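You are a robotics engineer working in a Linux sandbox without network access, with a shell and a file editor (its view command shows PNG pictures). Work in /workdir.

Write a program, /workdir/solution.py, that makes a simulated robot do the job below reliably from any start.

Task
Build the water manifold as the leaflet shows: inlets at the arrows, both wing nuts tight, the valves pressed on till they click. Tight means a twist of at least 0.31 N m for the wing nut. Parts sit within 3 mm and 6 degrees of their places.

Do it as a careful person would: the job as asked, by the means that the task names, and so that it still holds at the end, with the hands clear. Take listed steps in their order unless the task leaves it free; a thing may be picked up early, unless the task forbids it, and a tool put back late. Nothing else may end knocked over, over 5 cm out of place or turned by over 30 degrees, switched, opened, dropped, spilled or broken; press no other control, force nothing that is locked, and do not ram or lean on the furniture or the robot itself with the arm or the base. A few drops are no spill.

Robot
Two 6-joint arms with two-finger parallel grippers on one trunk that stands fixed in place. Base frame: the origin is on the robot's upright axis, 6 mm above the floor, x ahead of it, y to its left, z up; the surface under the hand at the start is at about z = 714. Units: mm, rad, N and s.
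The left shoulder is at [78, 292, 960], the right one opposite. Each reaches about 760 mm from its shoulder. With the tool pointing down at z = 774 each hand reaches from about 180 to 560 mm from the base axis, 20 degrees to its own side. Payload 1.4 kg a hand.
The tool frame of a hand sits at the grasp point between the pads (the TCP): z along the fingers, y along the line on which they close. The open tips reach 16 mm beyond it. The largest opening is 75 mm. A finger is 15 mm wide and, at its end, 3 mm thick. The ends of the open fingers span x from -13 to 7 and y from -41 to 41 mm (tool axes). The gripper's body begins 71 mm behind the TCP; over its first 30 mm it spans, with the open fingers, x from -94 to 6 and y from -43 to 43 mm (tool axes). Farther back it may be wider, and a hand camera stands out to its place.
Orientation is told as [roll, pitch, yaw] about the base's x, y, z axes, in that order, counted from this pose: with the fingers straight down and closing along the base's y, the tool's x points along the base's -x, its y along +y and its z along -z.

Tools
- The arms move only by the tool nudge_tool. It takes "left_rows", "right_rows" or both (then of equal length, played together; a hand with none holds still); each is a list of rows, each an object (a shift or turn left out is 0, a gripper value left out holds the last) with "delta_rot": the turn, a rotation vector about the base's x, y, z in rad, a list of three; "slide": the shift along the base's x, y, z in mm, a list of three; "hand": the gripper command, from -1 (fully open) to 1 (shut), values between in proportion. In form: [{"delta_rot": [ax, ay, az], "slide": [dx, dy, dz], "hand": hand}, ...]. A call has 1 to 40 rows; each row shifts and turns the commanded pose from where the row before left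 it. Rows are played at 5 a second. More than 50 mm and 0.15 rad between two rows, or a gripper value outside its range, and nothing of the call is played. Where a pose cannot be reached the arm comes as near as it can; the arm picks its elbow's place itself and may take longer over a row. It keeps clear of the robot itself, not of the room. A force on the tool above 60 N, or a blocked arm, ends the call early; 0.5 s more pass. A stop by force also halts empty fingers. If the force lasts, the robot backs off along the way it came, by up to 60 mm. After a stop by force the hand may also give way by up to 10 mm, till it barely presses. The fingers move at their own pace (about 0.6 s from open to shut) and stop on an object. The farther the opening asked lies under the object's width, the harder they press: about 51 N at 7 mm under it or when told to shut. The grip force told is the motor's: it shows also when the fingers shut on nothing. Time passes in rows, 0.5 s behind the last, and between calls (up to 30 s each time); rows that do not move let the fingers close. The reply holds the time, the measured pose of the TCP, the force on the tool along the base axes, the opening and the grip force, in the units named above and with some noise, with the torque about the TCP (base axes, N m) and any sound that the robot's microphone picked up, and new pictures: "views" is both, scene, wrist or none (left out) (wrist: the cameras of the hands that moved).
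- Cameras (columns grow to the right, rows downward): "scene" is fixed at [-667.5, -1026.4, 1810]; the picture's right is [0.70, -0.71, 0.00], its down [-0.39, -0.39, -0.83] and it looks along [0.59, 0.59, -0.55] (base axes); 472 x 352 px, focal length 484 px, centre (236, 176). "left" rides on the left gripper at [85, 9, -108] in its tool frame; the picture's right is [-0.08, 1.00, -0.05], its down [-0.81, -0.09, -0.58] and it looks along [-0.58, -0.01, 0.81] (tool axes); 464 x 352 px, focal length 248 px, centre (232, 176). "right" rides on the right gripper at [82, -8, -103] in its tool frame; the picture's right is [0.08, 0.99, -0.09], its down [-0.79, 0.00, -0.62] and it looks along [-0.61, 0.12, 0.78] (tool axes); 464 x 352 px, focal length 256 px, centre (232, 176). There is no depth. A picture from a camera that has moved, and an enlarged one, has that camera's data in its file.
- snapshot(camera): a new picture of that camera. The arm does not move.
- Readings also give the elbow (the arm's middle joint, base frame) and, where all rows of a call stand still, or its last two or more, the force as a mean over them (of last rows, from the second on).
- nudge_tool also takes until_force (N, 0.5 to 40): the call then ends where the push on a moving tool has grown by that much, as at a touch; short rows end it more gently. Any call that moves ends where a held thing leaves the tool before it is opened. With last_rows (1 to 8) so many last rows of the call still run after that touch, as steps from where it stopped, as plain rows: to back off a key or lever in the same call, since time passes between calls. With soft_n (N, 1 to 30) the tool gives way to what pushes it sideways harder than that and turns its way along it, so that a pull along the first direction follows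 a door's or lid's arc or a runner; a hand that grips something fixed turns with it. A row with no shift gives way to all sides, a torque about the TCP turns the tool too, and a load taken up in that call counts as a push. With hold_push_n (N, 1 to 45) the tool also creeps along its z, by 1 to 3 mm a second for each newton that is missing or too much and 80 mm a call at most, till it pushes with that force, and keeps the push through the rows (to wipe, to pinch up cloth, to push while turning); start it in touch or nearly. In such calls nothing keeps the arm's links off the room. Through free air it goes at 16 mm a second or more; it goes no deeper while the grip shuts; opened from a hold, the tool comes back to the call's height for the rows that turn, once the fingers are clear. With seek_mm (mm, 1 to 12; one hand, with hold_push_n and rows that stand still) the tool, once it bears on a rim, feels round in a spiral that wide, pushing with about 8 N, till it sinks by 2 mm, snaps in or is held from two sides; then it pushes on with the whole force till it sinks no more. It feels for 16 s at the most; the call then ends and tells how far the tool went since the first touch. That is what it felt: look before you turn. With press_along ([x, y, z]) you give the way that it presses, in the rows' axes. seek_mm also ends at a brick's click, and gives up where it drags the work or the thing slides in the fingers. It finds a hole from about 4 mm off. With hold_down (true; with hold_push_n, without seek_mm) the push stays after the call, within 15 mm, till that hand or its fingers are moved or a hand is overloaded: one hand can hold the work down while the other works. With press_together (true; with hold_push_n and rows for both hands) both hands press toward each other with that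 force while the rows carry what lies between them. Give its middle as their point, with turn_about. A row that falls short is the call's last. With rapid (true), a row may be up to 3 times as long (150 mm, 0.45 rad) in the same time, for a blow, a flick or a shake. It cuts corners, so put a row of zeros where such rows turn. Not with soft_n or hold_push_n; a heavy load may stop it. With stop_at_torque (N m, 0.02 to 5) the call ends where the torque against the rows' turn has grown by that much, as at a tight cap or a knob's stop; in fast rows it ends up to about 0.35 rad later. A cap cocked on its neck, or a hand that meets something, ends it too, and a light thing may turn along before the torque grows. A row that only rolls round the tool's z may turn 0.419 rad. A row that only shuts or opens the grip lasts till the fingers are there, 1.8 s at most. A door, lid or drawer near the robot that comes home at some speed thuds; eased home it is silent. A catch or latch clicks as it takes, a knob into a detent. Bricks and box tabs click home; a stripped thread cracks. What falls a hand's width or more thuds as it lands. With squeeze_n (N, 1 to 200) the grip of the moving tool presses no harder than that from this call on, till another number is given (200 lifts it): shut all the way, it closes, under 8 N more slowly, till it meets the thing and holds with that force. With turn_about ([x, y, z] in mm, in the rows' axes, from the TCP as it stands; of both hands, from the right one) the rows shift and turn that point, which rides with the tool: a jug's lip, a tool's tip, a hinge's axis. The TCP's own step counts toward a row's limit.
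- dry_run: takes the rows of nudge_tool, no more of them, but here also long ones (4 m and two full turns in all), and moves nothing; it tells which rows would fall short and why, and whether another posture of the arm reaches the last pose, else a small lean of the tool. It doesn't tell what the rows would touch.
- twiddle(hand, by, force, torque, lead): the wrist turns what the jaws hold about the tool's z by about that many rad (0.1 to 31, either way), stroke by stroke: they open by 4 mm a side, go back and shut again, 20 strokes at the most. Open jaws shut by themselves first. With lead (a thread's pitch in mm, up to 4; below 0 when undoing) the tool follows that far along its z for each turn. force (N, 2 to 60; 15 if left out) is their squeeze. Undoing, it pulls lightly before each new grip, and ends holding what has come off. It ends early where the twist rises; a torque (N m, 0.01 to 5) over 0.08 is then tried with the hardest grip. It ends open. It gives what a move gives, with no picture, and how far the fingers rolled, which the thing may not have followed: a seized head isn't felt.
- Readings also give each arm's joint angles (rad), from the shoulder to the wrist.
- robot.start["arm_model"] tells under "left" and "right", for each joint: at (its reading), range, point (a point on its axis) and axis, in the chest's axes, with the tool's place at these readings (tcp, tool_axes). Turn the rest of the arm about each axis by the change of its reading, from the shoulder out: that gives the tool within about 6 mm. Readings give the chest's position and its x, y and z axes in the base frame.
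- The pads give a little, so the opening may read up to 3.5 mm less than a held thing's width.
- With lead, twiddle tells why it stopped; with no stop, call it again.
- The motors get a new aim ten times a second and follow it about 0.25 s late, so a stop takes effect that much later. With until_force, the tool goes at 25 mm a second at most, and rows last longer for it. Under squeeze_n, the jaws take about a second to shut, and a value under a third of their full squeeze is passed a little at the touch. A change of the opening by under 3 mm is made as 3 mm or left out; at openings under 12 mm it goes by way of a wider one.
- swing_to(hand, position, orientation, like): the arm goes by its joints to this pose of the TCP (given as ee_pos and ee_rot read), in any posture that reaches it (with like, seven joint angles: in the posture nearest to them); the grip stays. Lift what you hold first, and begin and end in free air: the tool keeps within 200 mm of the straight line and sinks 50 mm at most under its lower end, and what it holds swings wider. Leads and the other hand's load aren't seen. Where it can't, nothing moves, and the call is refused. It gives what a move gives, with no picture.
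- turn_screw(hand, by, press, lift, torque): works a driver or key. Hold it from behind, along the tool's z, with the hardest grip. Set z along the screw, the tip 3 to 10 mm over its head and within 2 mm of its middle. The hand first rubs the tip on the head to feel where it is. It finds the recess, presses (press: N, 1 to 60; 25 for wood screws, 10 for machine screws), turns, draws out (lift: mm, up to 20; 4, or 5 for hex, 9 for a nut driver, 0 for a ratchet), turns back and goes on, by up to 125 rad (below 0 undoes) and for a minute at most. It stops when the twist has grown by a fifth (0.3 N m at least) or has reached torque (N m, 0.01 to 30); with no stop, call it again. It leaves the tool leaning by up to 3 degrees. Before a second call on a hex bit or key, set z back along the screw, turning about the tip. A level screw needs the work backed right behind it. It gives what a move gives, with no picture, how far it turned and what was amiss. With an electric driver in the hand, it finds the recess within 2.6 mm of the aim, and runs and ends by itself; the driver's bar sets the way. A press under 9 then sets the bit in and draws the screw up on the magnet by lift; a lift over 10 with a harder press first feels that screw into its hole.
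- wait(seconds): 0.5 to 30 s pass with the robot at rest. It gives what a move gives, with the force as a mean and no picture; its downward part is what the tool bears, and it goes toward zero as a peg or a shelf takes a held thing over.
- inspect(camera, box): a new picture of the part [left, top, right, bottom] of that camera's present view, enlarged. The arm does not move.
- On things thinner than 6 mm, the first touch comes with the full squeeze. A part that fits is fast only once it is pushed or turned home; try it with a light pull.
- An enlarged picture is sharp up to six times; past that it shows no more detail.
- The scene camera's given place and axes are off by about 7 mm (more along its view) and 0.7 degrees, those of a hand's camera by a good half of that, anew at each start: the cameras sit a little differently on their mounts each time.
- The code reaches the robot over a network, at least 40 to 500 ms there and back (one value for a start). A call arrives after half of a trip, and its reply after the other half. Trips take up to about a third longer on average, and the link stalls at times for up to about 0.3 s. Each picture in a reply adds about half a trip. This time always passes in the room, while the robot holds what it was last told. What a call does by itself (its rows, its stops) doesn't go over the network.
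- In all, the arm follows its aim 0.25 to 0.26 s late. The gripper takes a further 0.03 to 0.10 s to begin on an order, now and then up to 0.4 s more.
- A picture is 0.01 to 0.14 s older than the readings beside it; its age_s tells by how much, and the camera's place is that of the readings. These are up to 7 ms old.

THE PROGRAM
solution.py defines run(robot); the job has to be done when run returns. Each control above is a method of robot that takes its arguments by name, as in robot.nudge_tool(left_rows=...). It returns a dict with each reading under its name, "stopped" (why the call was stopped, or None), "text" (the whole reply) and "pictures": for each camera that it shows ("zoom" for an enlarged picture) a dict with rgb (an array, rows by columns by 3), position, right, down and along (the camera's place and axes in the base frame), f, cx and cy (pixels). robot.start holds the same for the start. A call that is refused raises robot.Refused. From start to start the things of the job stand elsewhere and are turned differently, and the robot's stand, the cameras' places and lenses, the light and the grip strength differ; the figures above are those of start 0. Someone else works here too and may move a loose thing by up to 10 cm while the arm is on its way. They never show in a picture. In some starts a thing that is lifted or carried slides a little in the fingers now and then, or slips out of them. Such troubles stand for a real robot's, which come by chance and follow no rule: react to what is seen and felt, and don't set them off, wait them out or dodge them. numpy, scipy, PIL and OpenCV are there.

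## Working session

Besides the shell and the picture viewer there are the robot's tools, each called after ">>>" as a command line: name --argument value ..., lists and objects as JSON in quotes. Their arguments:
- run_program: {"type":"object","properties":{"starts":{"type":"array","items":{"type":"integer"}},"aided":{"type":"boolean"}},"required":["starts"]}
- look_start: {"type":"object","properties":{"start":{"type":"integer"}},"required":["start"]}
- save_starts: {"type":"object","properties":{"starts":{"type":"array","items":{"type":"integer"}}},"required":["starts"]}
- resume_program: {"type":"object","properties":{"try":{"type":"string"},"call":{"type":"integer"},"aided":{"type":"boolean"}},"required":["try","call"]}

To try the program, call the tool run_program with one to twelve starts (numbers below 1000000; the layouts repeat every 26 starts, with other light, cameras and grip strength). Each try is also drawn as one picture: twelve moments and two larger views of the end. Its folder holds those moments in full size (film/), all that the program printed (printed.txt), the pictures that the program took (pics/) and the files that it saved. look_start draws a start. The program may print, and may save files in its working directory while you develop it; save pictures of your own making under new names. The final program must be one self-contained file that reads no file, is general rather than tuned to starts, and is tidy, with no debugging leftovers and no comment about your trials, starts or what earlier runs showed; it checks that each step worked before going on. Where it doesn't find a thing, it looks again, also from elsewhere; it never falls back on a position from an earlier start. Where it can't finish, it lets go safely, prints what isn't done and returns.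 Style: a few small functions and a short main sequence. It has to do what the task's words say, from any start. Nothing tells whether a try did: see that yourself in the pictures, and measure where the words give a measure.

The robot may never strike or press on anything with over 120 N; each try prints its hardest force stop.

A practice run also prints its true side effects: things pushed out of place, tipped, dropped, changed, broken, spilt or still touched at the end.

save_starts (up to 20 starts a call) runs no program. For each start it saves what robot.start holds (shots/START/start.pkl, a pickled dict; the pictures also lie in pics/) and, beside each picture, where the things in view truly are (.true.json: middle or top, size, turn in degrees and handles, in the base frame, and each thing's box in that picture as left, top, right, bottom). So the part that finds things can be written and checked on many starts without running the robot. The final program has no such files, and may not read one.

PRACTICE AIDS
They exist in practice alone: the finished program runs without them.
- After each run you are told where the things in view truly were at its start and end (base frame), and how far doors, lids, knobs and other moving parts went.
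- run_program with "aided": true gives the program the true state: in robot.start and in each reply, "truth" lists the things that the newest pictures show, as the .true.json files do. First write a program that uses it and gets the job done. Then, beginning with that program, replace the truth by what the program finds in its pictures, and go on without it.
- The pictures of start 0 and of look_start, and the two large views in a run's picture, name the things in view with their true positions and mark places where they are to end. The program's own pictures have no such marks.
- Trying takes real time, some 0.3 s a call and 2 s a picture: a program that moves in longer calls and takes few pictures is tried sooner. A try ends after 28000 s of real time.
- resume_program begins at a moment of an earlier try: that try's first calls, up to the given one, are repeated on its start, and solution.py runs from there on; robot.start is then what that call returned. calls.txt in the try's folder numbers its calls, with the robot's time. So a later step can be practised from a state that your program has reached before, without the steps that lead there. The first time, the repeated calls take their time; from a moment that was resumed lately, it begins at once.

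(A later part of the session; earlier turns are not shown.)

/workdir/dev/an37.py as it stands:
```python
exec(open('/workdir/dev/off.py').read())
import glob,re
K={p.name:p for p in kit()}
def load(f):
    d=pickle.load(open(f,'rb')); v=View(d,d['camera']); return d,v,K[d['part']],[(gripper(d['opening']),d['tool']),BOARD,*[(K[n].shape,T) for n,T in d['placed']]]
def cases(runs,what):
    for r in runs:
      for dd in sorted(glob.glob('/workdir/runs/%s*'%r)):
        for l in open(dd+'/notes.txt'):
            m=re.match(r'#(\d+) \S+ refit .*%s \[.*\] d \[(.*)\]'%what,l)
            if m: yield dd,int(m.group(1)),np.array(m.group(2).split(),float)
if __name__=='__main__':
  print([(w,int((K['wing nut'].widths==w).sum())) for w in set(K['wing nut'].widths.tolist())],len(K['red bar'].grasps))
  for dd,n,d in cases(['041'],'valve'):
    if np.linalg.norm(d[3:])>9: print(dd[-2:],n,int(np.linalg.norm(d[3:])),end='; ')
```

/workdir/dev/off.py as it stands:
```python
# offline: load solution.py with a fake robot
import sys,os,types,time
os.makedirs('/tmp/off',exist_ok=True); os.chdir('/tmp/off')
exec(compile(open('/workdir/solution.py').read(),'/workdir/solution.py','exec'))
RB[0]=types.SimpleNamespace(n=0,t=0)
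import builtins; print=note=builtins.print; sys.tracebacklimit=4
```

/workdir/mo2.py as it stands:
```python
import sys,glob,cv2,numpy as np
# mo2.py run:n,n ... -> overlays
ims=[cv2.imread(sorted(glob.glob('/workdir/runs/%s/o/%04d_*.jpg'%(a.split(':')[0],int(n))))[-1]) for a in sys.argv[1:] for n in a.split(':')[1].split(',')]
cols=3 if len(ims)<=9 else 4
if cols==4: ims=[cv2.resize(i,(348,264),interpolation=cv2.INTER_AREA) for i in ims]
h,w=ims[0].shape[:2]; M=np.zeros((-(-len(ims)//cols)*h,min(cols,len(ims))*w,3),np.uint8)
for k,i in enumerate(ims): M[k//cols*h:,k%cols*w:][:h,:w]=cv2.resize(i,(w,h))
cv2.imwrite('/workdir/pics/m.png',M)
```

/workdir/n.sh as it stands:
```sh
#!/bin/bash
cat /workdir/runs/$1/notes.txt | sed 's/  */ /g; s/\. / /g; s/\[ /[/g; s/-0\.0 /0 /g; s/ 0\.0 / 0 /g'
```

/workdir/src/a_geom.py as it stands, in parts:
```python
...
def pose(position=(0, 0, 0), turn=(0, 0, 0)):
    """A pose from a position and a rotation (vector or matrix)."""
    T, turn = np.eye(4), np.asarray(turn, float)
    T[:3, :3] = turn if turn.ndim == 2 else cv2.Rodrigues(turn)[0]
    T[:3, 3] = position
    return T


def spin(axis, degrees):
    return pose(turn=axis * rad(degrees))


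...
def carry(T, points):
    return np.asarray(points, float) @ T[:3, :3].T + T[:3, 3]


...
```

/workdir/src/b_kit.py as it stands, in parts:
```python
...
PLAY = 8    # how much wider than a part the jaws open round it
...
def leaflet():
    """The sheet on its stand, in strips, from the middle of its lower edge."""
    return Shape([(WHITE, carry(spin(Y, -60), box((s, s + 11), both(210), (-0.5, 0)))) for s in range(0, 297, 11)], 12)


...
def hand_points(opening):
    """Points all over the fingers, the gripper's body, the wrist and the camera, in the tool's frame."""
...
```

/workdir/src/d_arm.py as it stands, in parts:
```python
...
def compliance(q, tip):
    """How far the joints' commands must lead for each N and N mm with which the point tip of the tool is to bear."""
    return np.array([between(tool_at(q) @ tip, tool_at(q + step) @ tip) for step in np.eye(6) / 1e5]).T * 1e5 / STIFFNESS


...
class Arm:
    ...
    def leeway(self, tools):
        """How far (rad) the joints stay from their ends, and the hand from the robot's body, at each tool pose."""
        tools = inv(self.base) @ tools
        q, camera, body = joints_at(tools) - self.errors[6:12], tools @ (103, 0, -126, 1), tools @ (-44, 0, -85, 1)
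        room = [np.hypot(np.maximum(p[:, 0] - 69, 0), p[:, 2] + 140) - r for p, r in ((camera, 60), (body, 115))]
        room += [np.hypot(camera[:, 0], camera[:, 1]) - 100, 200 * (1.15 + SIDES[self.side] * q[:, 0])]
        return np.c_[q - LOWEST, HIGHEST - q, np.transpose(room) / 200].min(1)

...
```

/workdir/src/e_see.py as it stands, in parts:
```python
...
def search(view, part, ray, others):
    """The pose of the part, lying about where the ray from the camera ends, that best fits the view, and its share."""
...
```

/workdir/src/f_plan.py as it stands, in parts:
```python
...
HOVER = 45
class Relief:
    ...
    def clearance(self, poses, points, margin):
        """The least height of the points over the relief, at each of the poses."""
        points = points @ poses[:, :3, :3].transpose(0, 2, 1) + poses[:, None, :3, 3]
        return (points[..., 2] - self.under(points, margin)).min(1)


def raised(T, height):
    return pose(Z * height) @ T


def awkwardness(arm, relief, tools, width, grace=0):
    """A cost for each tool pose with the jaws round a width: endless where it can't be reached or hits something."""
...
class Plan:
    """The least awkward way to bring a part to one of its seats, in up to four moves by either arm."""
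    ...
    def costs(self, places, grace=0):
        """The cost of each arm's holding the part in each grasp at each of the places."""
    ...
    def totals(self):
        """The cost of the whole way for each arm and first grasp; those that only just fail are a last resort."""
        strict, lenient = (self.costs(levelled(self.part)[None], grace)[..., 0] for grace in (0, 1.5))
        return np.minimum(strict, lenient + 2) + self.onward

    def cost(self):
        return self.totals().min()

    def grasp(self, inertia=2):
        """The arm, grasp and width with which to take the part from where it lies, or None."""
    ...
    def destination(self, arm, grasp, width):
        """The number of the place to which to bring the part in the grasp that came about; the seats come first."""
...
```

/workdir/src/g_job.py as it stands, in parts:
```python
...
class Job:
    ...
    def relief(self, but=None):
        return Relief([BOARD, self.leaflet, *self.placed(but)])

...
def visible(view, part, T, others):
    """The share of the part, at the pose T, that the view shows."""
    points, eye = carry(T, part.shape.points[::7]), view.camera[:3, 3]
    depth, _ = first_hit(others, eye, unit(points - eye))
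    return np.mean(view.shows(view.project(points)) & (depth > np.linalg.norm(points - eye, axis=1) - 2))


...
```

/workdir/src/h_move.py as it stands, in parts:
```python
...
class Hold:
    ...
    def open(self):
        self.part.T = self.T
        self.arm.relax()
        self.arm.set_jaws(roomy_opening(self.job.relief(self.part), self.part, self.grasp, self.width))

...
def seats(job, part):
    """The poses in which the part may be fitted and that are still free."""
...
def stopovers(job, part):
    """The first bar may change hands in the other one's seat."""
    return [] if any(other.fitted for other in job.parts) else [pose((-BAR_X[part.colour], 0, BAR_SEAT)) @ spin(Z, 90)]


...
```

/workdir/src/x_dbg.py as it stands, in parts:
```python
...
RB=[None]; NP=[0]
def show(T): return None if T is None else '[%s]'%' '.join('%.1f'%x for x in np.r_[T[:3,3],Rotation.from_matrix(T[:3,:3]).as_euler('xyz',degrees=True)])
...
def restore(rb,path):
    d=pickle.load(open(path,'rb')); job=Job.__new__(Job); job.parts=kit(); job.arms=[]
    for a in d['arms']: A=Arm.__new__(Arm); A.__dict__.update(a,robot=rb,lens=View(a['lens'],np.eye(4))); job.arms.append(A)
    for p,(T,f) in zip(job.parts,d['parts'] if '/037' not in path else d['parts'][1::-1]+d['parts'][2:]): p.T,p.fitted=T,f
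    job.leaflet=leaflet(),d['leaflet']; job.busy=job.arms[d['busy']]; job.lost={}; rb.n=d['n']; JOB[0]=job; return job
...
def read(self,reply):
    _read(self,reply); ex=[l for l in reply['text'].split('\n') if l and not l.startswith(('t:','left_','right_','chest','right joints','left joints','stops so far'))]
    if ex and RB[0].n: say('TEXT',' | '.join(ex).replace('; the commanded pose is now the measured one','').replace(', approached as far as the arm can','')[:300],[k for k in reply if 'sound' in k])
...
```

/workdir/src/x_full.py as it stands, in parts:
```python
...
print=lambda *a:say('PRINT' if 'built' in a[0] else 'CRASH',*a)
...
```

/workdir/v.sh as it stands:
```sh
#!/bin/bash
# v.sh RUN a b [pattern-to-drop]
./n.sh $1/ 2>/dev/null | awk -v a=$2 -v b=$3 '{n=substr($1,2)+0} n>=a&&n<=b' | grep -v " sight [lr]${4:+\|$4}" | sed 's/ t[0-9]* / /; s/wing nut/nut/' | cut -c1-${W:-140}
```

```bash
cd /workdir && cat > dev/lag.py <<'E'
import pickle,sys,glob,numpy as np
np.set_printoptions(precision=2,suppress=True,linewidth=200)
R=pickle.load(open(glob.glob('/workdir/runs/%s'%sys.argv[1])[0]+'/d/rec.pkl','rb')); a,b=map(int,sys.argv[2].split('-'))
prev=None
for r in R:
    if a<=r['n']<=b:
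        print(r['n'],r['side'][0],r['tool'][:3,3].round(1),'lag',((r['cmd']-r['q'])*1000).round().astype(int),'dq',None if prev is None else ((r['q']-prev)*1000).round().astype(int), 'q',r['q'][1:4])
    prev=r['q']
E
python3 dev/lag.py 046_start113 161-190 2>&1 | tail -32 | cut -c1-220; W=100 ./v.sh 046_start113 260 700 "sight\|search\|refit\|wiggle\|lower\|insert\|plan\|descend" 2>&1 | head -30
```

```text
161 l [-44.   22.5  65.6] lag [  9  27  -2 -12 -19 -15] dq [ 12  51   2 -34 -18  -6] q [0.87 1.38 0.54]
162 l [-44.4  24.7  42.5] lag [  7  24  18 -25   1 -13] dq [  3  45  15 -51   2  -4] q [0.91 1.4  0.49]
163 l [-44.3  24.4  49.6] lag [ -7 -30 -24  21   0  17] dq [ -7 -19   0  14   1   1] q [0.89 1.4  0.5 ]
164 l [-45.   24.8  43.7] lag [ -8  27   7 -19   3  16] dq [  0  11  12 -23  -2   3] q [0.9  1.41 0.48]
166 l [-45.2  25.   47.6] lag [ -1 -37 -18  12   2  12] dq [  4  -4 -18  31   1   6] q [0.9  1.39 0.51]
167 l [-42.3  23.2  44.1] lag [  1  19  23 -25   1 -12] dq [ -2  13   1 -26   1 -10] q [0.91 1.39 0.49]
168 l [-42.1  23.   43.3] lag [  1  19  19 -18   1 -12] dq [ 0  0  4 -7 -1  0] q [0.91 1.4  0.48]
169 l [-41.9  22.2  86.3] lag [ -2 -51 -33   4 -17  12] dq [  4 -81 -42 117  -3   5] q [0.83 1.35 0.6 ]
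172 l [-39.3  19.1  92.3] lag [ -9  11 -22  -2 -35   0] dq [ -8   3 -27  17  -7  -3] q [0.83 1.33 0.61]
175 l [-40.1  19.6  75.4] lag [  0  13   7 -32  -1  -3] dq [  4  32  15 -40   1   2] q [0.86 1.34 0.57]
176 l [-40.5  19.7  83. ] lag [  0 -58 -20   0   3   0] dq [  0 -12 -19  35   1  -2] q [0.85 1.32 0.61]
177 l [-37.4  18.5  81. ] lag [ -1   5  19 -39   1  -1] dq [  0   6   8 -27   6   1] q [0.86 1.33 0.58]
179 l [-41.7  21.2  81.9] lag [  0 -54   8   5 -22  -1] dq [ -1 -10   5  22   0   0] q [0.85 1.34 0.6 ]
180 l [-41.2  20.9  78.9] lag [  1  12   8 -36 -21   0] dq [ -1   3  15 -26   0  -1] q [0.85 1.35 0.57]
181 l [-42.3  21.5  82.7] lag [  1 -51 -34   5 -22  -1] dq [  0  -7 -13  27   0   2] q [0.85 1.34 0.6 ]
182 l [-38.6  19.3  82.2] lag [  1  14   8 -34 -22   0] dq [  0   5   5 -28   0  -2] q [0.85 1.34 0.57]
183 l [-42.5  21.8  73.9] lag [  1  15   5   2 -21   0] dq [ 0 12  8  1 -1  0] q [0.86 1.35 0.57]
184 l [-42.5  21.9  66.6] lag [  1  18   5 -31 -22   0] dq [  0  12  10 -23   1  -1] q [0.87 1.36 0.55]
185 l [-42.6  21.5  63.1] lag [  0  22  12 -44 -15 -16] dq [ 1  8  0 -7 -7  2] q [0.88 1.36 0.54]
186 l [-42.9  21.7  62.2] lag [ -2  31  11 -49   6 -14] dq [ 1 -2  4 -5  1 -2] q [0.88 1.37 0.54]
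187 l [-44.1  27.   48.2] lag [ 13  19  11  51  17 -16] dq [ -1  23  13 -18  26   2] q [0.9  1.38 0.52]
188 l [-42.8  23.5  44.2] lag [  1  23 -12 -48 -39 -16] dq [ -2  12  -1 -23 -19  -1] q [0.92 1.38 0.5 ]
190 l [-43.1  23.7  44. ] lag [ 1  2 -2 -1 -2 -1] dq [-1 -2  2  1  2  1] q [0.91 1.38 0.5 ]
#279 take red bar ('left', '[20.5 0 18.9 179.8 35.1 -0.0]', 30.0, 30.0, '[-40.6 24.6 90.7 -177.7 34.
#281 dest [-42.0 0 22.8 0 0.0 90.0] 0 8.4
#315 take red bar ('left', '[21.4 0 17.9 179.8 34.7 0.1]', 30.0, 29.7, '[-41.2 24.9 87.7 -177.5 34.0
#317 dest [-42.0 0 22.8 0 0.0 90.0] 0 8.4
#352 take red bar ('left', '[21.5 0 17.5 -179.8 34.6 0.2]', 30.0, 29.7, '[-40.8 26.0 89.7 -177.7 33.
#354 dest [-42.0 0 22.8 0 0.0 90.0] 0 8.4
#386 take red bar ('left', '[20.8 0 17.4 -180.0 34.9 0.1]', 30.0, 29.7, '[-42.4 24.6 88.9 -177.6 34.
#388 dest [-42.0 0 22.8 0 0.0 90.0] 0 8.4
#417 take red bar ('left', '[19.3 0 18.1 180.0 35.3 -0.2]', 30.0, 29.7, '[-42.8 23.5 86.3 -177.5 34.
#419 dest [-42.0 0 22.8 0 0.0 90.0] 0 8.4
#458 take red bar ('left', '[21.3 0 18.0 179.2 35.0 -0.7]', 30.0, 29.7, '[-43.3 24.5 87.7 -178.1 34.
#460 dest [-42.0 0 22.8 0 0.0 90.0] 0 8.4
#492 take red bar ('left', '[20.9 0 17.8 -179.8 35.0 0.2]', 30.0, 29.7, '[-42.5 23.8 86.9 -177.7 34.
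#494 dest [-42.0 0 22.8 0 0.0 90.0] 0 8.4
#527 take red bar ('left', '[20.2 0 17.8 -180.0 35.3 0.0]', 30.0, 29.7, '[-42.0 23.9 89.2 -177.7 34.
#529 dest [-42.0 0 22.8 0 0.0 90.0] 0 8.4
#558 take red bar ('left', '[21.4 0 18.2 179.9 35.3 0.3]', 30.0, 29.7, '[-42.1 23.6 88.6 -178.0 34.7
#560 dest [-42.0 0 22.8 0 0.0 90.0] 0 8.4
#589 take red bar ('left', '[21.1 0 17.4 -180.0 34.8 0.1]', 30.0, 29.7, '[-44.5 24.9 86.7 -176.7 34.
#591 dest [-42.0 0 22.8 0 0.0 90.0] 0 8.4
#626 take red bar ('left', '[21.1 0 17.3 -180.0 35.0 0.1]', 30.0, 29.7, '[-41.2 24.3 90.0 -178.3 34.
#628 dest [-42.0 0 22.8 0 0.0 90.0] 0 8.4
#657 take red bar ('left', '[20.6 0 18.8 179.8 35.0 0.0]', 30.0, 29.7, '[-43.5 22.3 87.7 -178.1 35.0
#659 dest [-42.0 0 22.8 0 0.0 90.0] 0 8.4
#681 CRASH Stopped: a red bar could not be fitted Not fitted: red bar, blue bar, strap, strap, nut, 
#682 END
```

```bash
cd /workdir/dev && cat > t16.py <<'E'
exec(open('off.py').read()); say=lambda *a:0
job=restore(RB[0],'/workdir/runs/046_start113/d/cp_0.pkl')
P=lambda v:pose(v[:3],Rotation.from_euler('xyz',v[3:],degrees=True).as_matrix())
p=job.parts[0]; p.T=P([-42,1,23.6,0,0,90])
pl=Plan(job.arms,p,job.relief(p),seats(job,p),stopovers(job,p),230); arm,g,w=pl.grasp(); print(pl.cost(),arm.side,show(g),show(job.leaflet[1]))
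for G in (g,P([20.5,0,18.3,180,35,0])):
    tools=pl.places[:2]@G
    print(show(tools[0]),awkwardness(arm,pl.relief,tools,w,0),awkwardness(arm,pl.relief,tools,w,4),arm.leeway(tools),arm.leeway(raised(tools,HOVER)),pl.relief.clearance(tools,hand_points(w+PLAY),1),pl.destination(arm,G,w))
print(np.sort(pl.totals().ravel())[:10])
put=pl.costs(pl.places[:1])[...,0]
for a in (0,1):
    for i in np.flatnonzero(put[a]<99): print(a,show(p.grasps[i]),'%.1f'%put[a,i],'%.1f'%pl.totals()[a,i])
E
python3 t16.py 2>&1 | tail -40
```

```text
5.643447193333783 left [20.8 -0.0 18.3 180.0 35.0 -0.0] [173.7 -1.0 -8.2 -0.4 0.2 0.3]
[42.0 20.8 41.1 180.0 35.0 90.0] [1.14 0.73] [1.14 0.73] [0.18 0.64] [0.07 0.64] [8.77 8.77] 0
[42.0 20.5 41.1 180.0 35.0 90.0] [1.14 0.73] [1.14 0.73] [0.18 0.64] [0.07 0.64] [8.78 8.78] 0
[5.64 6.43 8.   8.45 9.19 9.23 9.24 9.28 9.31 9.34]
0 [6.0 -0.0 17.8 180.0 40.0 -0.0] 1.3 8.5
0 [8.0 -0.0 22.7 180.0 40.0 -0.0] 1.7 9.2
0 [8.6 -0.0 22.0 180.0 45.0 -0.0] 1.8 11.2
0 [15.0 0.0 21.6 180.0 -25.0 180.0] 4.6 inf
0 [20.8 -0.0 18.3 180.0 35.0 -0.0] 1.6 5.6
0 [22.3 -0.0 23.3 180.0 35.0 -0.0] 2.0 6.4
0 [21.0 -0.0 17.8 180.0 40.0 -0.0] 1.8 9.3
0 [23.0 -0.0 22.7 180.0 40.0 -0.0] 2.1 10.1
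0 [21.2 -0.0 17.2 180.0 45.0 -0.0] 1.9 11.4
0 [23.6 -0.0 22.0 180.0 45.0 -0.0] 2.3 12.1
0 [21.4 -0.0 16.7 180.0 50.0 -0.0] 4.0 11.6
0 [24.2 -0.0 21.2 180.0 50.0 -0.0] 2.4 12.4
0 [-7.0 -0.0 22.7 180.0 40.0 -0.0] 2.8 11.4
1 [-6.2 0.0 17.2 180.0 45.0 180.0] 1.4 10.4
1 [-8.6 0.0 22.0 180.0 45.0 180.0] 1.8 11.2
1 [6.4 0.0 22.0 180.0 45.0 180.0] 2.4 12.3
1 [-21.2 0.0 17.2 180.0 45.0 180.0] 2.4 12.3
1 [-23.6 0.0 22.0 180.0 45.0 180.0] 2.8 13.1
1 [-21.4 0.0 16.7 180.0 50.0 180.0] 2.5 12.6
1 [-24.2 0.0 21.2 180.0 50.0 180.0] 2.9 13.4
1 [-15.0 -0.0 21.6 180.0 -25.0 -0.0] 4.1 8.0
```

```bash
cd /workdir && ./n.sh 046_start113/ | awk '{n=substr($1,2)+0} n>=150&&n<=210' | grep "sight\|refit\|take\|BYBAR" | cut -c1-130; python3 mo2.py 046_start113:159,160,196,197,204,205 2>&1 | tail -3
```

```text
#154 t314 sight right [-0.9 0.9 -1.7 0 0.1 0.1]
#155 t314 refit red bar [-41.9 0.8 23.6 0.2 -0.4 89.9] d [-0.3 -0.2 -1.8 0.2 0.6 -0.1] 0.80
#160 t330 refit red bar [-43.2 2.6 24.9 1.4 -0.3 90.3] d [-1.3 1.8 1.3 0 1.2 0.5] 0.74
#169 t346 take red bar ('left', '[20.5 0 18.3 -179.9 35.0 0.1]', 30.0, 29.7, '[-41.9 22.2 86.3 -178.5 34.9 91.1]')
#170 t346 sight left [0.3 -3.6 0.8 -0.2 0.1 -0.0]
#171 t346 refit red bar [-41.1 1.6 65.4 -0.5 0.2 90.2] d [1.0 -1.7 -1.4 -0.6 -1.7 -0.1] 0.73
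#173 t349 sight left [0.8 -0.8 -0.8 0.1 0.1 0.1]
#174 t349 refit red bar [-39.1 -3.2 73.4 -0.8 0.8 89.9] d [0 0 0.1 0 0 -0.0] 0.72
#193 t384 sight left [-1.0 0.6 -0.6 0.1 0 0.1]
#194 t384 refit red bar [-43.0 4.0 25.9 1.9 -1.0 90.1] d [-0.7 2.4 1.7 0.6 1.9 0.1] 0.76
#197 t390 refit red bar [-44.3 6.9 25.3 2.9 -1.3 90.2] d [-1.3 2.9 -0.6 0.4 0.9 0.1] 0.70
#203 t402 take red bar ('left', '[20.4 0 19.0 179.8 35.2 -0.0]', 30.0, 29.7, '[-42.1 26.8 87.5 -176.5 33.5 92.0]')
#204 t402 sight left [0.9 -2.7 0.3 -0.2 0.1 -0.2]
#205 t402 refit red bar [-42.2 0.9 65.3 0.8 -0.1 89.7] d [1.0 -6.9 -1.9 -1.6 -2.2 -0.3] 0.72
#207 t405 sight left [-0.7 0.2 -0.1 0 0.0 -0.1]
#208 t405 refit red bar [-37.9 -2.0 69.7 -0.8 0.7 90.0] d [0.1 0.2 0 0.1 -0.1 0.1] 0.74
    ims=[cv2.imread(sorted(glob.glob('/workdir/runs/%s/o/%04d_*.jpg'%(a.split(':')[0],int(n))))[-1]) for a in sys.argv[1:] for n in a.split(':')[1].split(',')]
                    ~~~~~~~~~~~~~~~~~~~~~~~~~~~~~~~~~~~~~~~~~~~~~~~~~~~~~~~~~~~~~~~~~~~~~~~~~~~^^^^
IndexError: list index out of range
```

View /workdir/pics/m.png

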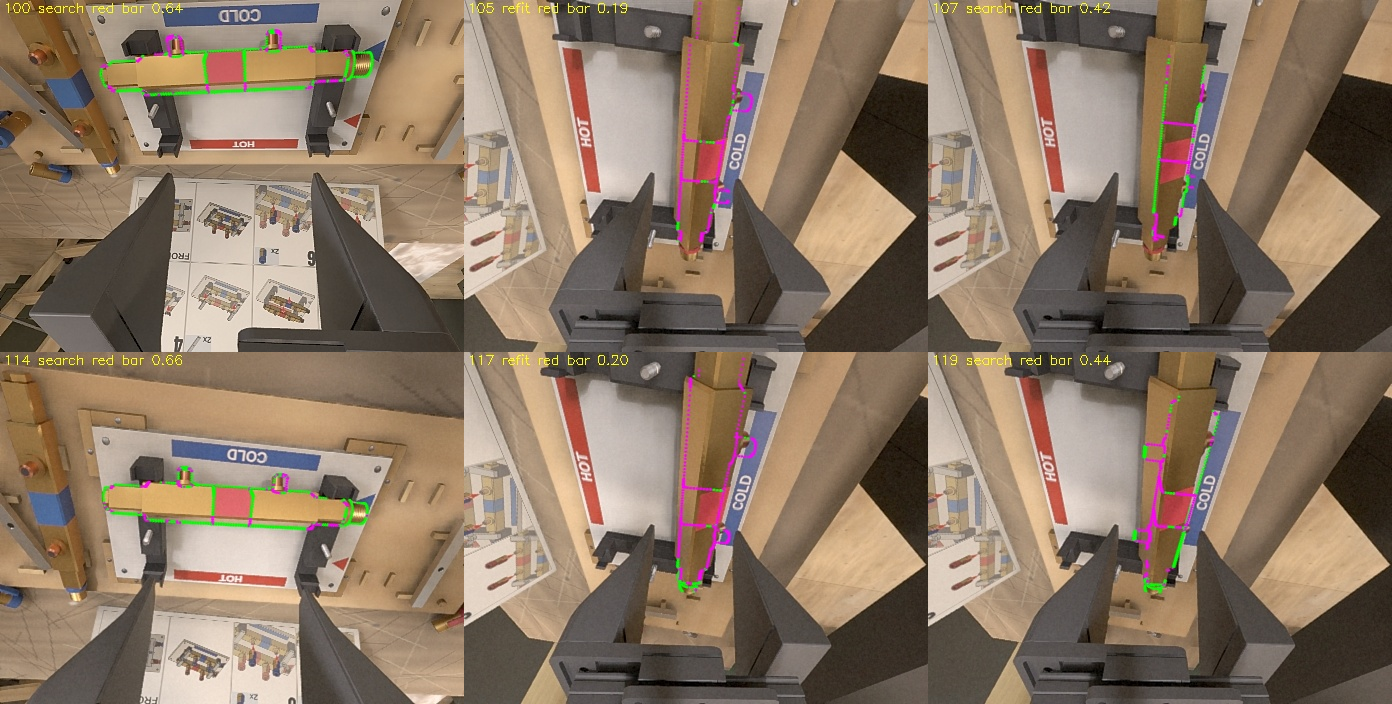

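```bash
cd /workdir && python3 mo2.py 046_start113:193,194,197,204,205,208 2>&1 | tail -3
```

```text
(no output)
```

View /workdir/pics/m.png

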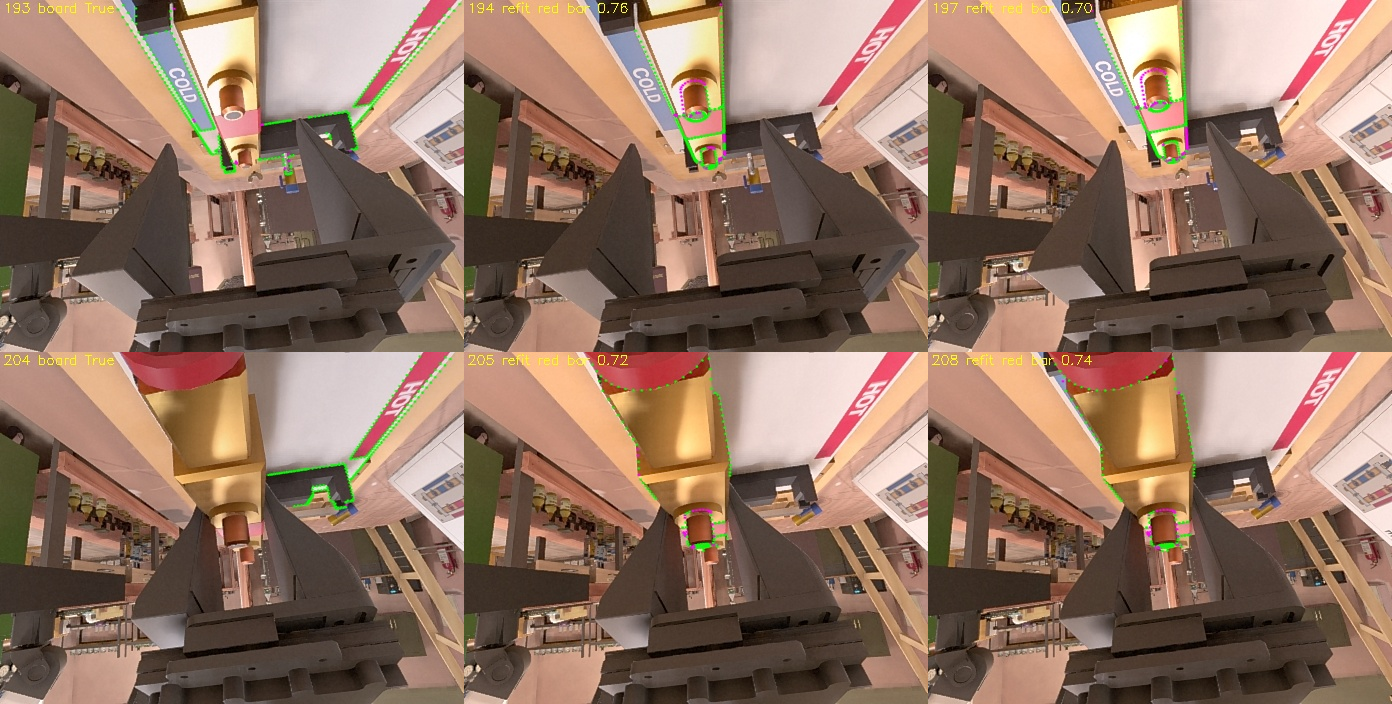

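```bash
cd /workdir/dev && cat > t17.py <<'E'
exec(open('off.py').read())
import glob,re
for dd in sorted(glob.glob('/workdir/runs/04[26]_*')):
    R=pickle.load(open(dd+'/d/rec.pkl','rb')); iv=[]; cur=None; nd=0
    for l in open(dd+'/notes.txt'):
        m=re.match(r'#(\d+) \S+ (\w+) (.*)',l)
        if not m: continue
        n=int(m.group(1))
        if m.group(2)=='take':
            cur=[n,n] if 'bar (' in l else None
            if cur: iv.append(cur)
        elif cur and m.group(2) in('dest','descend'): cur[1]=n+4*(m.group(2)=='dest')
        nd+= m.group(2)=='descend'
    out=[]
    for side in('left','right'):
        A=[];b=[];prev=None
        for r in R:
            if r['side']!=side: continue
            if prev is not None and not r['o'] and r['n']<(iv[-1][1]+5):
                dq=r['q'][1]-prev[1]
                if abs(dq)>0.004:
                    L=any(a<=r['n']<=c for a,c in iv)
                    A.append([dq>0,dq<0,L*compliance(r['q'],np.eye(4))[2][1]]); b.append((r['cmd']-r['q'])[1])
            prev=r['q']
        A=np.array(A,float);b=np.array(b); w=np.ones(len(b))
        for _ in range(5):
            x=np.linalg.lstsq(A*w[:,None],b*w,rcond=None)[0]; w=1/np.sqrt(1+((A@x-b)/0.004)**2)
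        out.append('%s down %.0f up %.0f load %.1f'%(side[0],x[0]*1000,x[1]*1000,x[2]))
    print(dd[-12:],*out,'descend failed',nd)
E
python3 t17.py 2>&1 | tail -40
```

```text
s/042_start0 l down 22 up -25 load 0.0 r down 20 up -27 load 2.2 descend failed 4
s/042_start1 l down 21 up -33 load 0.0 r down 22 up -34 load 3.9 descend failed 7
/042_start11 l down 12 up -48 load 1.4 r down 22 up -32 load 3.2 descend failed 8
/042_start15 l down 23 up -26 load 8.6 r down 24 up -36 load 5.8 descend failed 9
/042_start17 l down 24 up -29 load 3.1 r down 23 up -31 load 1.6 descend failed 14
/042_start18 l down 20 up -23 load 6.2 r down 20 up -25 load 5.9 descend failed 5
s/042_start2 l down 24 up -17 load 0.0 r down 19 up -26 load 3.4 descend failed 3
s/042_start3 l down 11 up -36 load 1.2 r down 23 up -37 load 2.2 descend failed 8
s/042_start4 l down 20 up -24 load 0.0 r down 18 up -33 load 3.0 descend failed 6
s/042_start5 l down 22 up -8 load 0.0 r down 31 up -40 load 6.0 descend failed 15
s/042_start6 l down 19 up -29 load 1.9 r down 24 up -26 load 3.3 descend failed 3
s/042_start7 l down 24 up -16 load 4.7 r down 27 up -40 load 4.3 descend failed 15
046_start111 l down 31 up -32 load 5.2 r down 27 up -42 load 5.4 descend failed 17
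046_start112 l down 19 up -22 load 2.9 r down 20 up -30 load 3.9 descend failed 3
046_start113 l down 23 up -39 load 1.7 r down 24 up -18 load 4.2 descend failed 18
046_start114 l down 29 up -27 load 10.0 r down 22 up -33 load 0.5 descend failed 7
046_start116 l down 21 up -27 load 6.5 r down 20 up -30 load 3.3 descend failed 4
046_start117 l down 24 up -31 load 3.6 r down 21 up -28 load 4.0 descend failed 0
046_start118 l down 21 up -21 load 2.0 r down 20 up -30 load 4.5 descend failed 7
046_start120 l down 14 up -33 load 2.2 r down 20 up -35 load 2.4 descend failed 3
046_start124 l down 20 up -16 load 0.0 r down 19 up -35 load 8.2 descend failed 7
046_start125 l down 25 up -17 load 3.8 r down 25 up -39 load 8.8 descend failed 14
046_start127 l down 22 up -19 load 0.0 r down 15 up -30 load 2.2 descend failed 5
046_start128 l down 27 up -38 load 7.3 r down 23 up -20 load 5.4 descend failed 11
```

```bash
cd /workdir/dev && cat > t18.py <<'E'
import glob,re,numpy as np,collections
np.set_printoptions(precision=1,suppress=True,linewidth=200)
D=collections.defaultdict(list)
for dd in sorted(glob.glob('/workdir/runs/04[26]_*')):
    L=[l for l in open(dd+'/notes.txt') if re.match(r'#\d+ \S+ (descend|take|stroke|lower|PUSH)',l)]
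    held=''
    for i,l in enumerate(L):
        w=l.split()
        if w[2]=='take': held=re.search('bar|nut|valve|strap',l).group(0)
        if w[2]=='descend':
            e=np.array(re.search(r'\[(.*)\]',l).group(1).split(),float); nx=L[i+1].split()[2] if i+1<len(L) else ''
            D[nx+' '+(held if nx=='lower' else re.search('bar|nut|valve|strap|$',L[i+1]).group(0))].append(e[:3])
for k,v in D.items():
    v=np.array(v); print(k,len(v),'mean',v.mean(0),'rms',np.sqrt((v**2).mean(0)),'z>3:',(v[:,2]>3).sum(),'z<-3:',(v[:,2]<-3).sum(),'xy>3',(np.hypot(v[:,0],v[:,1])>3).sum())
E
python3 t18.py 2>&1 | tail -40
```

```text
lower strap 12 mean [ 0.9 -0.2  2.4] rms [1.5 0.7 3.8] z>3: 7 z<-3: 2 xy>3 0
take nut 5 mean [-1.6  0.6  2.7] rms [2.9 1.2 3.7] z>3: 3 z<-3: 0 xy>3 2
take valve 36 mean [-0.6 -0.2  2.3] rms [1.8 1.1 4.6] z>3: 14 z<-3: 3 xy>3 5
lower valve 39 mean [ 0.9 -0.3  2.6] rms [1.3 1.  4. ] z>3: 20 z<-3: 4 xy>3 0
lower bar 57 mean [-0.8 -0.  -0.1] rms [2.7 2.9 5.1] z>3: 21 z<-3: 22 xy>3 27
stroke  19 mean [ 0.5 -0.2  1.7] rms [1.4 1.2 4. ] z>3: 8 z<-3: 2 xy>3 0
take bar 5 mean [ 0.1 -0.2  1.6] rms [1.3 0.5 2.5] z>3: 0 z<-3: 0 xy>3 0
lower nut 16 mean [-0.1  0.2  0.8] rms [1.6 1.  2.7] z>3: 3 z<-3: 1 xy>3 1
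take strap 4 mean [0.2 0.  2. ] rms [1.4 0.5 2.7] z>3: 1 z<-3: 0 xy>3 0
```

```bash
cd /workdir/dev && cat > t19.py <<'E'
import glob,re,numpy as np,pickle
np.set_printoptions(precision=1,suppress=True,linewidth=200)
k=0
for dd in sorted(glob.glob('/workdir/runs/046_*')):
    R={r['n']:r for r in pickle.load(open(dd+'/d/rec.pkl','rb'))}
    L=[l for l in open(dd+'/notes.txt') if re.match(r'#\d+ \S+ (descend|take|stroke|lower|PUSH)',l)]
    held=''
    for i,l in enumerate(L):
        w=l.split()
        if w[2]=='take': held=re.search('bar|nut|valve|strap',l).group(0)
        if w[2]=='descend':
            nx=L[i+1].split()[2]
            if nx=='lower' and held=='bar': continue
            k+=1
            if k%2: continue
            n=int(w[0][1:]); e=np.array(re.search(r'\[(.*)\]',l).group(1).split(),float); g=R[n]['tool'][2,3]-e[2]
            ms=[m for m in (n-7,n-5,n-2,n) if m in R]
            print(dd[-3:],n,nx,'z',np.array([R[m]['tool'][2,3]-g for m in ms]),'up',np.array([R[m-1]['tool'][2,3]-g for m in ms[1:] if m-1 in R]),'lag1',[int(1000*(R[m]['cmd']-R[m]['q'])[1]) for m in ms],'lag2',[int(1000*(R[m]['cmd']-R[m]['q'])[2]) for m in ms],'q1 %.1f'%R[n]['q'][1])
E
python3 t19.py 2>&1 | tail -40
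```

```text
111 263 lower z [-1.2  3.9 -4.  -3.1] up [17.2 10.3 11.7] lag1 [21, -28, 24, -31] lag2 [10, 9, 3, -6] q1 1.1
111 338 lower z [4.  2.5 5.3 5.8] up [13.6  8.5 10.7] lag1 [-43, 21, 21, 22] lag2 [15, 7, 19, 20] q1 0.9
111 471 lower z [ 4.2 -3.1  2.2 -2.3] up [13.6  9.1 13.9] lag1 [-42, 18, 16, -6] lag2 [23, 2, 23, 10] q1 1.1
111 1392 take z [-2.7 -1.9  2.6  2.8] up [ 1.4 11.   4.8] lag1 [30, 1, 23, 30] lag2 [2, 2, 24, 8] q1 1.1
111 1494 lower z [2.4 8.4 4.  5.8] up [15.3 13.5 12.9] lag1 [-51, 20, 20, 22] lag2 [23, 21, 8, 9] q1 0.9
111 1586 take z [-2.4  5.5 -3.8  3.4] up [15.8  9.   8.3] lag1 [42, 29, 38, 28] lag2 [-21, -20, -18, 18] q1 1.4
112 621 lower z [5.1 3.1 2.1 1.6] up [8.6 6.3 7.1] lag1 [22, 21, 20, 19] lag2 [20, 14, 12, 13] q1 0.9
114 93 take z [-3.3 -1.8  2.6  2.9] up [ 4.3 16.1  4.7] lag1 [30, -2, 28, 29] lag2 [6, 7, 9, 0] q1 1.2
114 818 take z [7.4 6.8 6.9 7.1] up [14.1 11.6 11.7] lag1 [44, 44, 47, 45] lag2 [-10, -12, -15, -8] q1 0.8
114 1061 lower z [1.2 3.  1.3 2.4] up [9.9 8.3 8.3] lag1 [20, 25, 14, 17] lag2 [11, 4, 18, 16] q1 0.7
116 936 take z [11.7 10.2 11.2 11.8] up [12.5 12.4 13.3] lag1 [55, 69, 56, 47] lag2 [18, 6, 27, 18] q1 1.2
116 1118 lower z [ 2.5 -5.3 -3.4 -4.6] up [15.3 18.5 11.9] lag1 [14, 14, -37, -10] lag2 [18, -2, -1, -8] q1 1.0
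118 607 lower z [-5.5  2.7  2.4  2.4] up [13.1  8.2  8.3] lag1 [-32, 18, 23, 18] lag2 [8, 21, 11, 19] q1 0.7
118 1048 take z [9.  8.8 9.6 9.4] up [ 9.9 12.2  9.3] lag1 [46, 47, 42, 43] lag2 [-14, -19, -8, -7] q1 1.0
120 524 lower z [-2.   3.2  3.5  2.4] up [11.1  9.1  9.5] lag1 [-36, 21, 18, 18] lag2 [14, 17, 26, 20] q1 0.9
120 865 take z [2.  2.1 2.1 2. ] up [ 9.9 10.3 10.6] lag1 [25, 30, 24, 26] lag2 [-17, -21, -13, -17] q1 1.0
124 278 lower z [5.5 3.1 1.7 2.2] up [13.2  5.9  7.9] lag1 [24, 26, 26, 15] lag2 [-10, 14, 9, 27] q1 1.0
124 825 take z [-3.2 -8.   5.3 -3. ] up [ 8.  14.1 13.1] lag1 [16, 16, 15, 16] lag2 [5, -21, 32, 0] q1 1.1
124 1016 take z [2.2 2.4 1.6 2.8] up [ 9.1  9.3 10.5] lag1 [19, 23, 20, 29] lag2 [17, 0, 15, 3] q1 0.6
125 285 lower z [0.4 2.8 2.3 3.2] up [ 9.2 10.8 11.5] lag1 [24, 23, 16, 21] lag2 [-18, 10, 21, 16] q1 0.9
125 986 take z [-3.8 -2.7  3.3 -5.4] up [14.3 10.9 15.3] lag1 [37, 25, 22, 18] lag2 [-10, -5, 23, -4] q1 1.2
125 1096 take z [3.8 3.8 3.8 3.8] up [9.7 9.8 9.3] lag1 [33, 28, 35, 35] lag2 [-16, -5, -18, -17] q1 1.0
127 304 stroke z [ 0.9 -3.1 -3.  -1.9] up [ 8.5 13.3 13.6] lag1 [26, -29, -29, -29] lag2 [-14, 8, 8, 6] q1 1.2
127 334 stroke z [ 2.9 -4.2 -4.4  2.2] up [10.2  3.9 21.2] lag1 [35, -4, -57, 42] lag2 [-29, -3, 50, -12] q1 1.2
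127 994 take z [2.6 1.7 3.3 1.9] up [9.2 9.3 9.3] lag1 [36, 30, 30, 30] lag2 [6, 9, -15, 7] q1 0.8
128 317 lower z [ 2.5 -3.3 -5.  -4.2] up [10.  11.6 13.1] lag1 [48, -40, -24, -16] lag2 [-67, 10, -23, -33] q1 1.2
128 1165 lower z [-3.6 -2.3 -4.7  4.6] up [11.2  6.3 10.1] lag1 [-47, 17, 15, -35] lag2 [12, -10, 9, 13] q1 1.0
```

```bash
cd /workdir/dev && cat > t20.py <<'E'
__name__='x'; exec(open('/workdir/dev/an37.py').read()); say=lambda *a:0
p=K['red bar']; p.astray=True; overlay_=overlay; overlay=lambda *a:0; vkeep=lambda *a,**k:0
def st(S): return pose((0, 0, -carry(S, p.shape.points - p.mark)[:, 2].min())) @ S @ pose(-p.mark)
for n in (100,107,114,119):
    d,v,_,oth=load('/workdir/runs/046_start117/d/v%04d.pkl'%n)
    for rolls in ((0,90,-90),(0,45,-45,90,-90,135,-135,180)):
        p.stances=[st(spin(X,r)) for r in rolls]; t=time.time()
        T,s=search(v,p,d['ray'],oth); print(n,len(rolls),show(T),carry(T,15*Z).round(1),'%.2f vis %.2f'%(s,visible(v,p,T,oth)),'%.1fs'%(time.time()-t))
E
python3 t20.py 2>&1 | tail -40
```

```text
100 3 [-26.0 -12.6 56.4 -94.7 2.4 90.7] [-41.  -12.8  55.1] 0.64 vis 0.99 11.6s
100 8 [-28.6 -12.3 64.5 -127.9 2.5 90.7] [-40.4 -12.8  55.3] 0.72 vis 1.00 23.5s
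107 3 [-35.3 -9.9 16.1 -91.9 -7.9 91.3] [-50.3 -10.2  15.6] 0.42 vis 0.35 8.7s
107 8 [-28.6 -12.1 64.4 127.7 -2.2 -89.1] [-40.4 -12.7  55.2] 0.80 vis 0.78 27.0s
114 3 [-25.0 -12.4 55.4 -96.9 1.8 91.0] [-39.9 -12.7  53.6] 0.66 vis 0.99 13.2s
114 8 [-28.1 -12.4 64.2 -127.9 2.5 90.8] [-40. -13.  55.] 0.76 vis 1.00 25.8s
119 3 [-62.2 4.5 30.4 79.1 -3.5 88.2] [-47.5   3.8  33.2] 0.43 vis 0.87 10.9s
119 8 [-28.5 -11.9 64.2 -127.6 2.2 90.9] [-40.3 -12.5  55. ] 0.80 vis 0.93 28.4s
```

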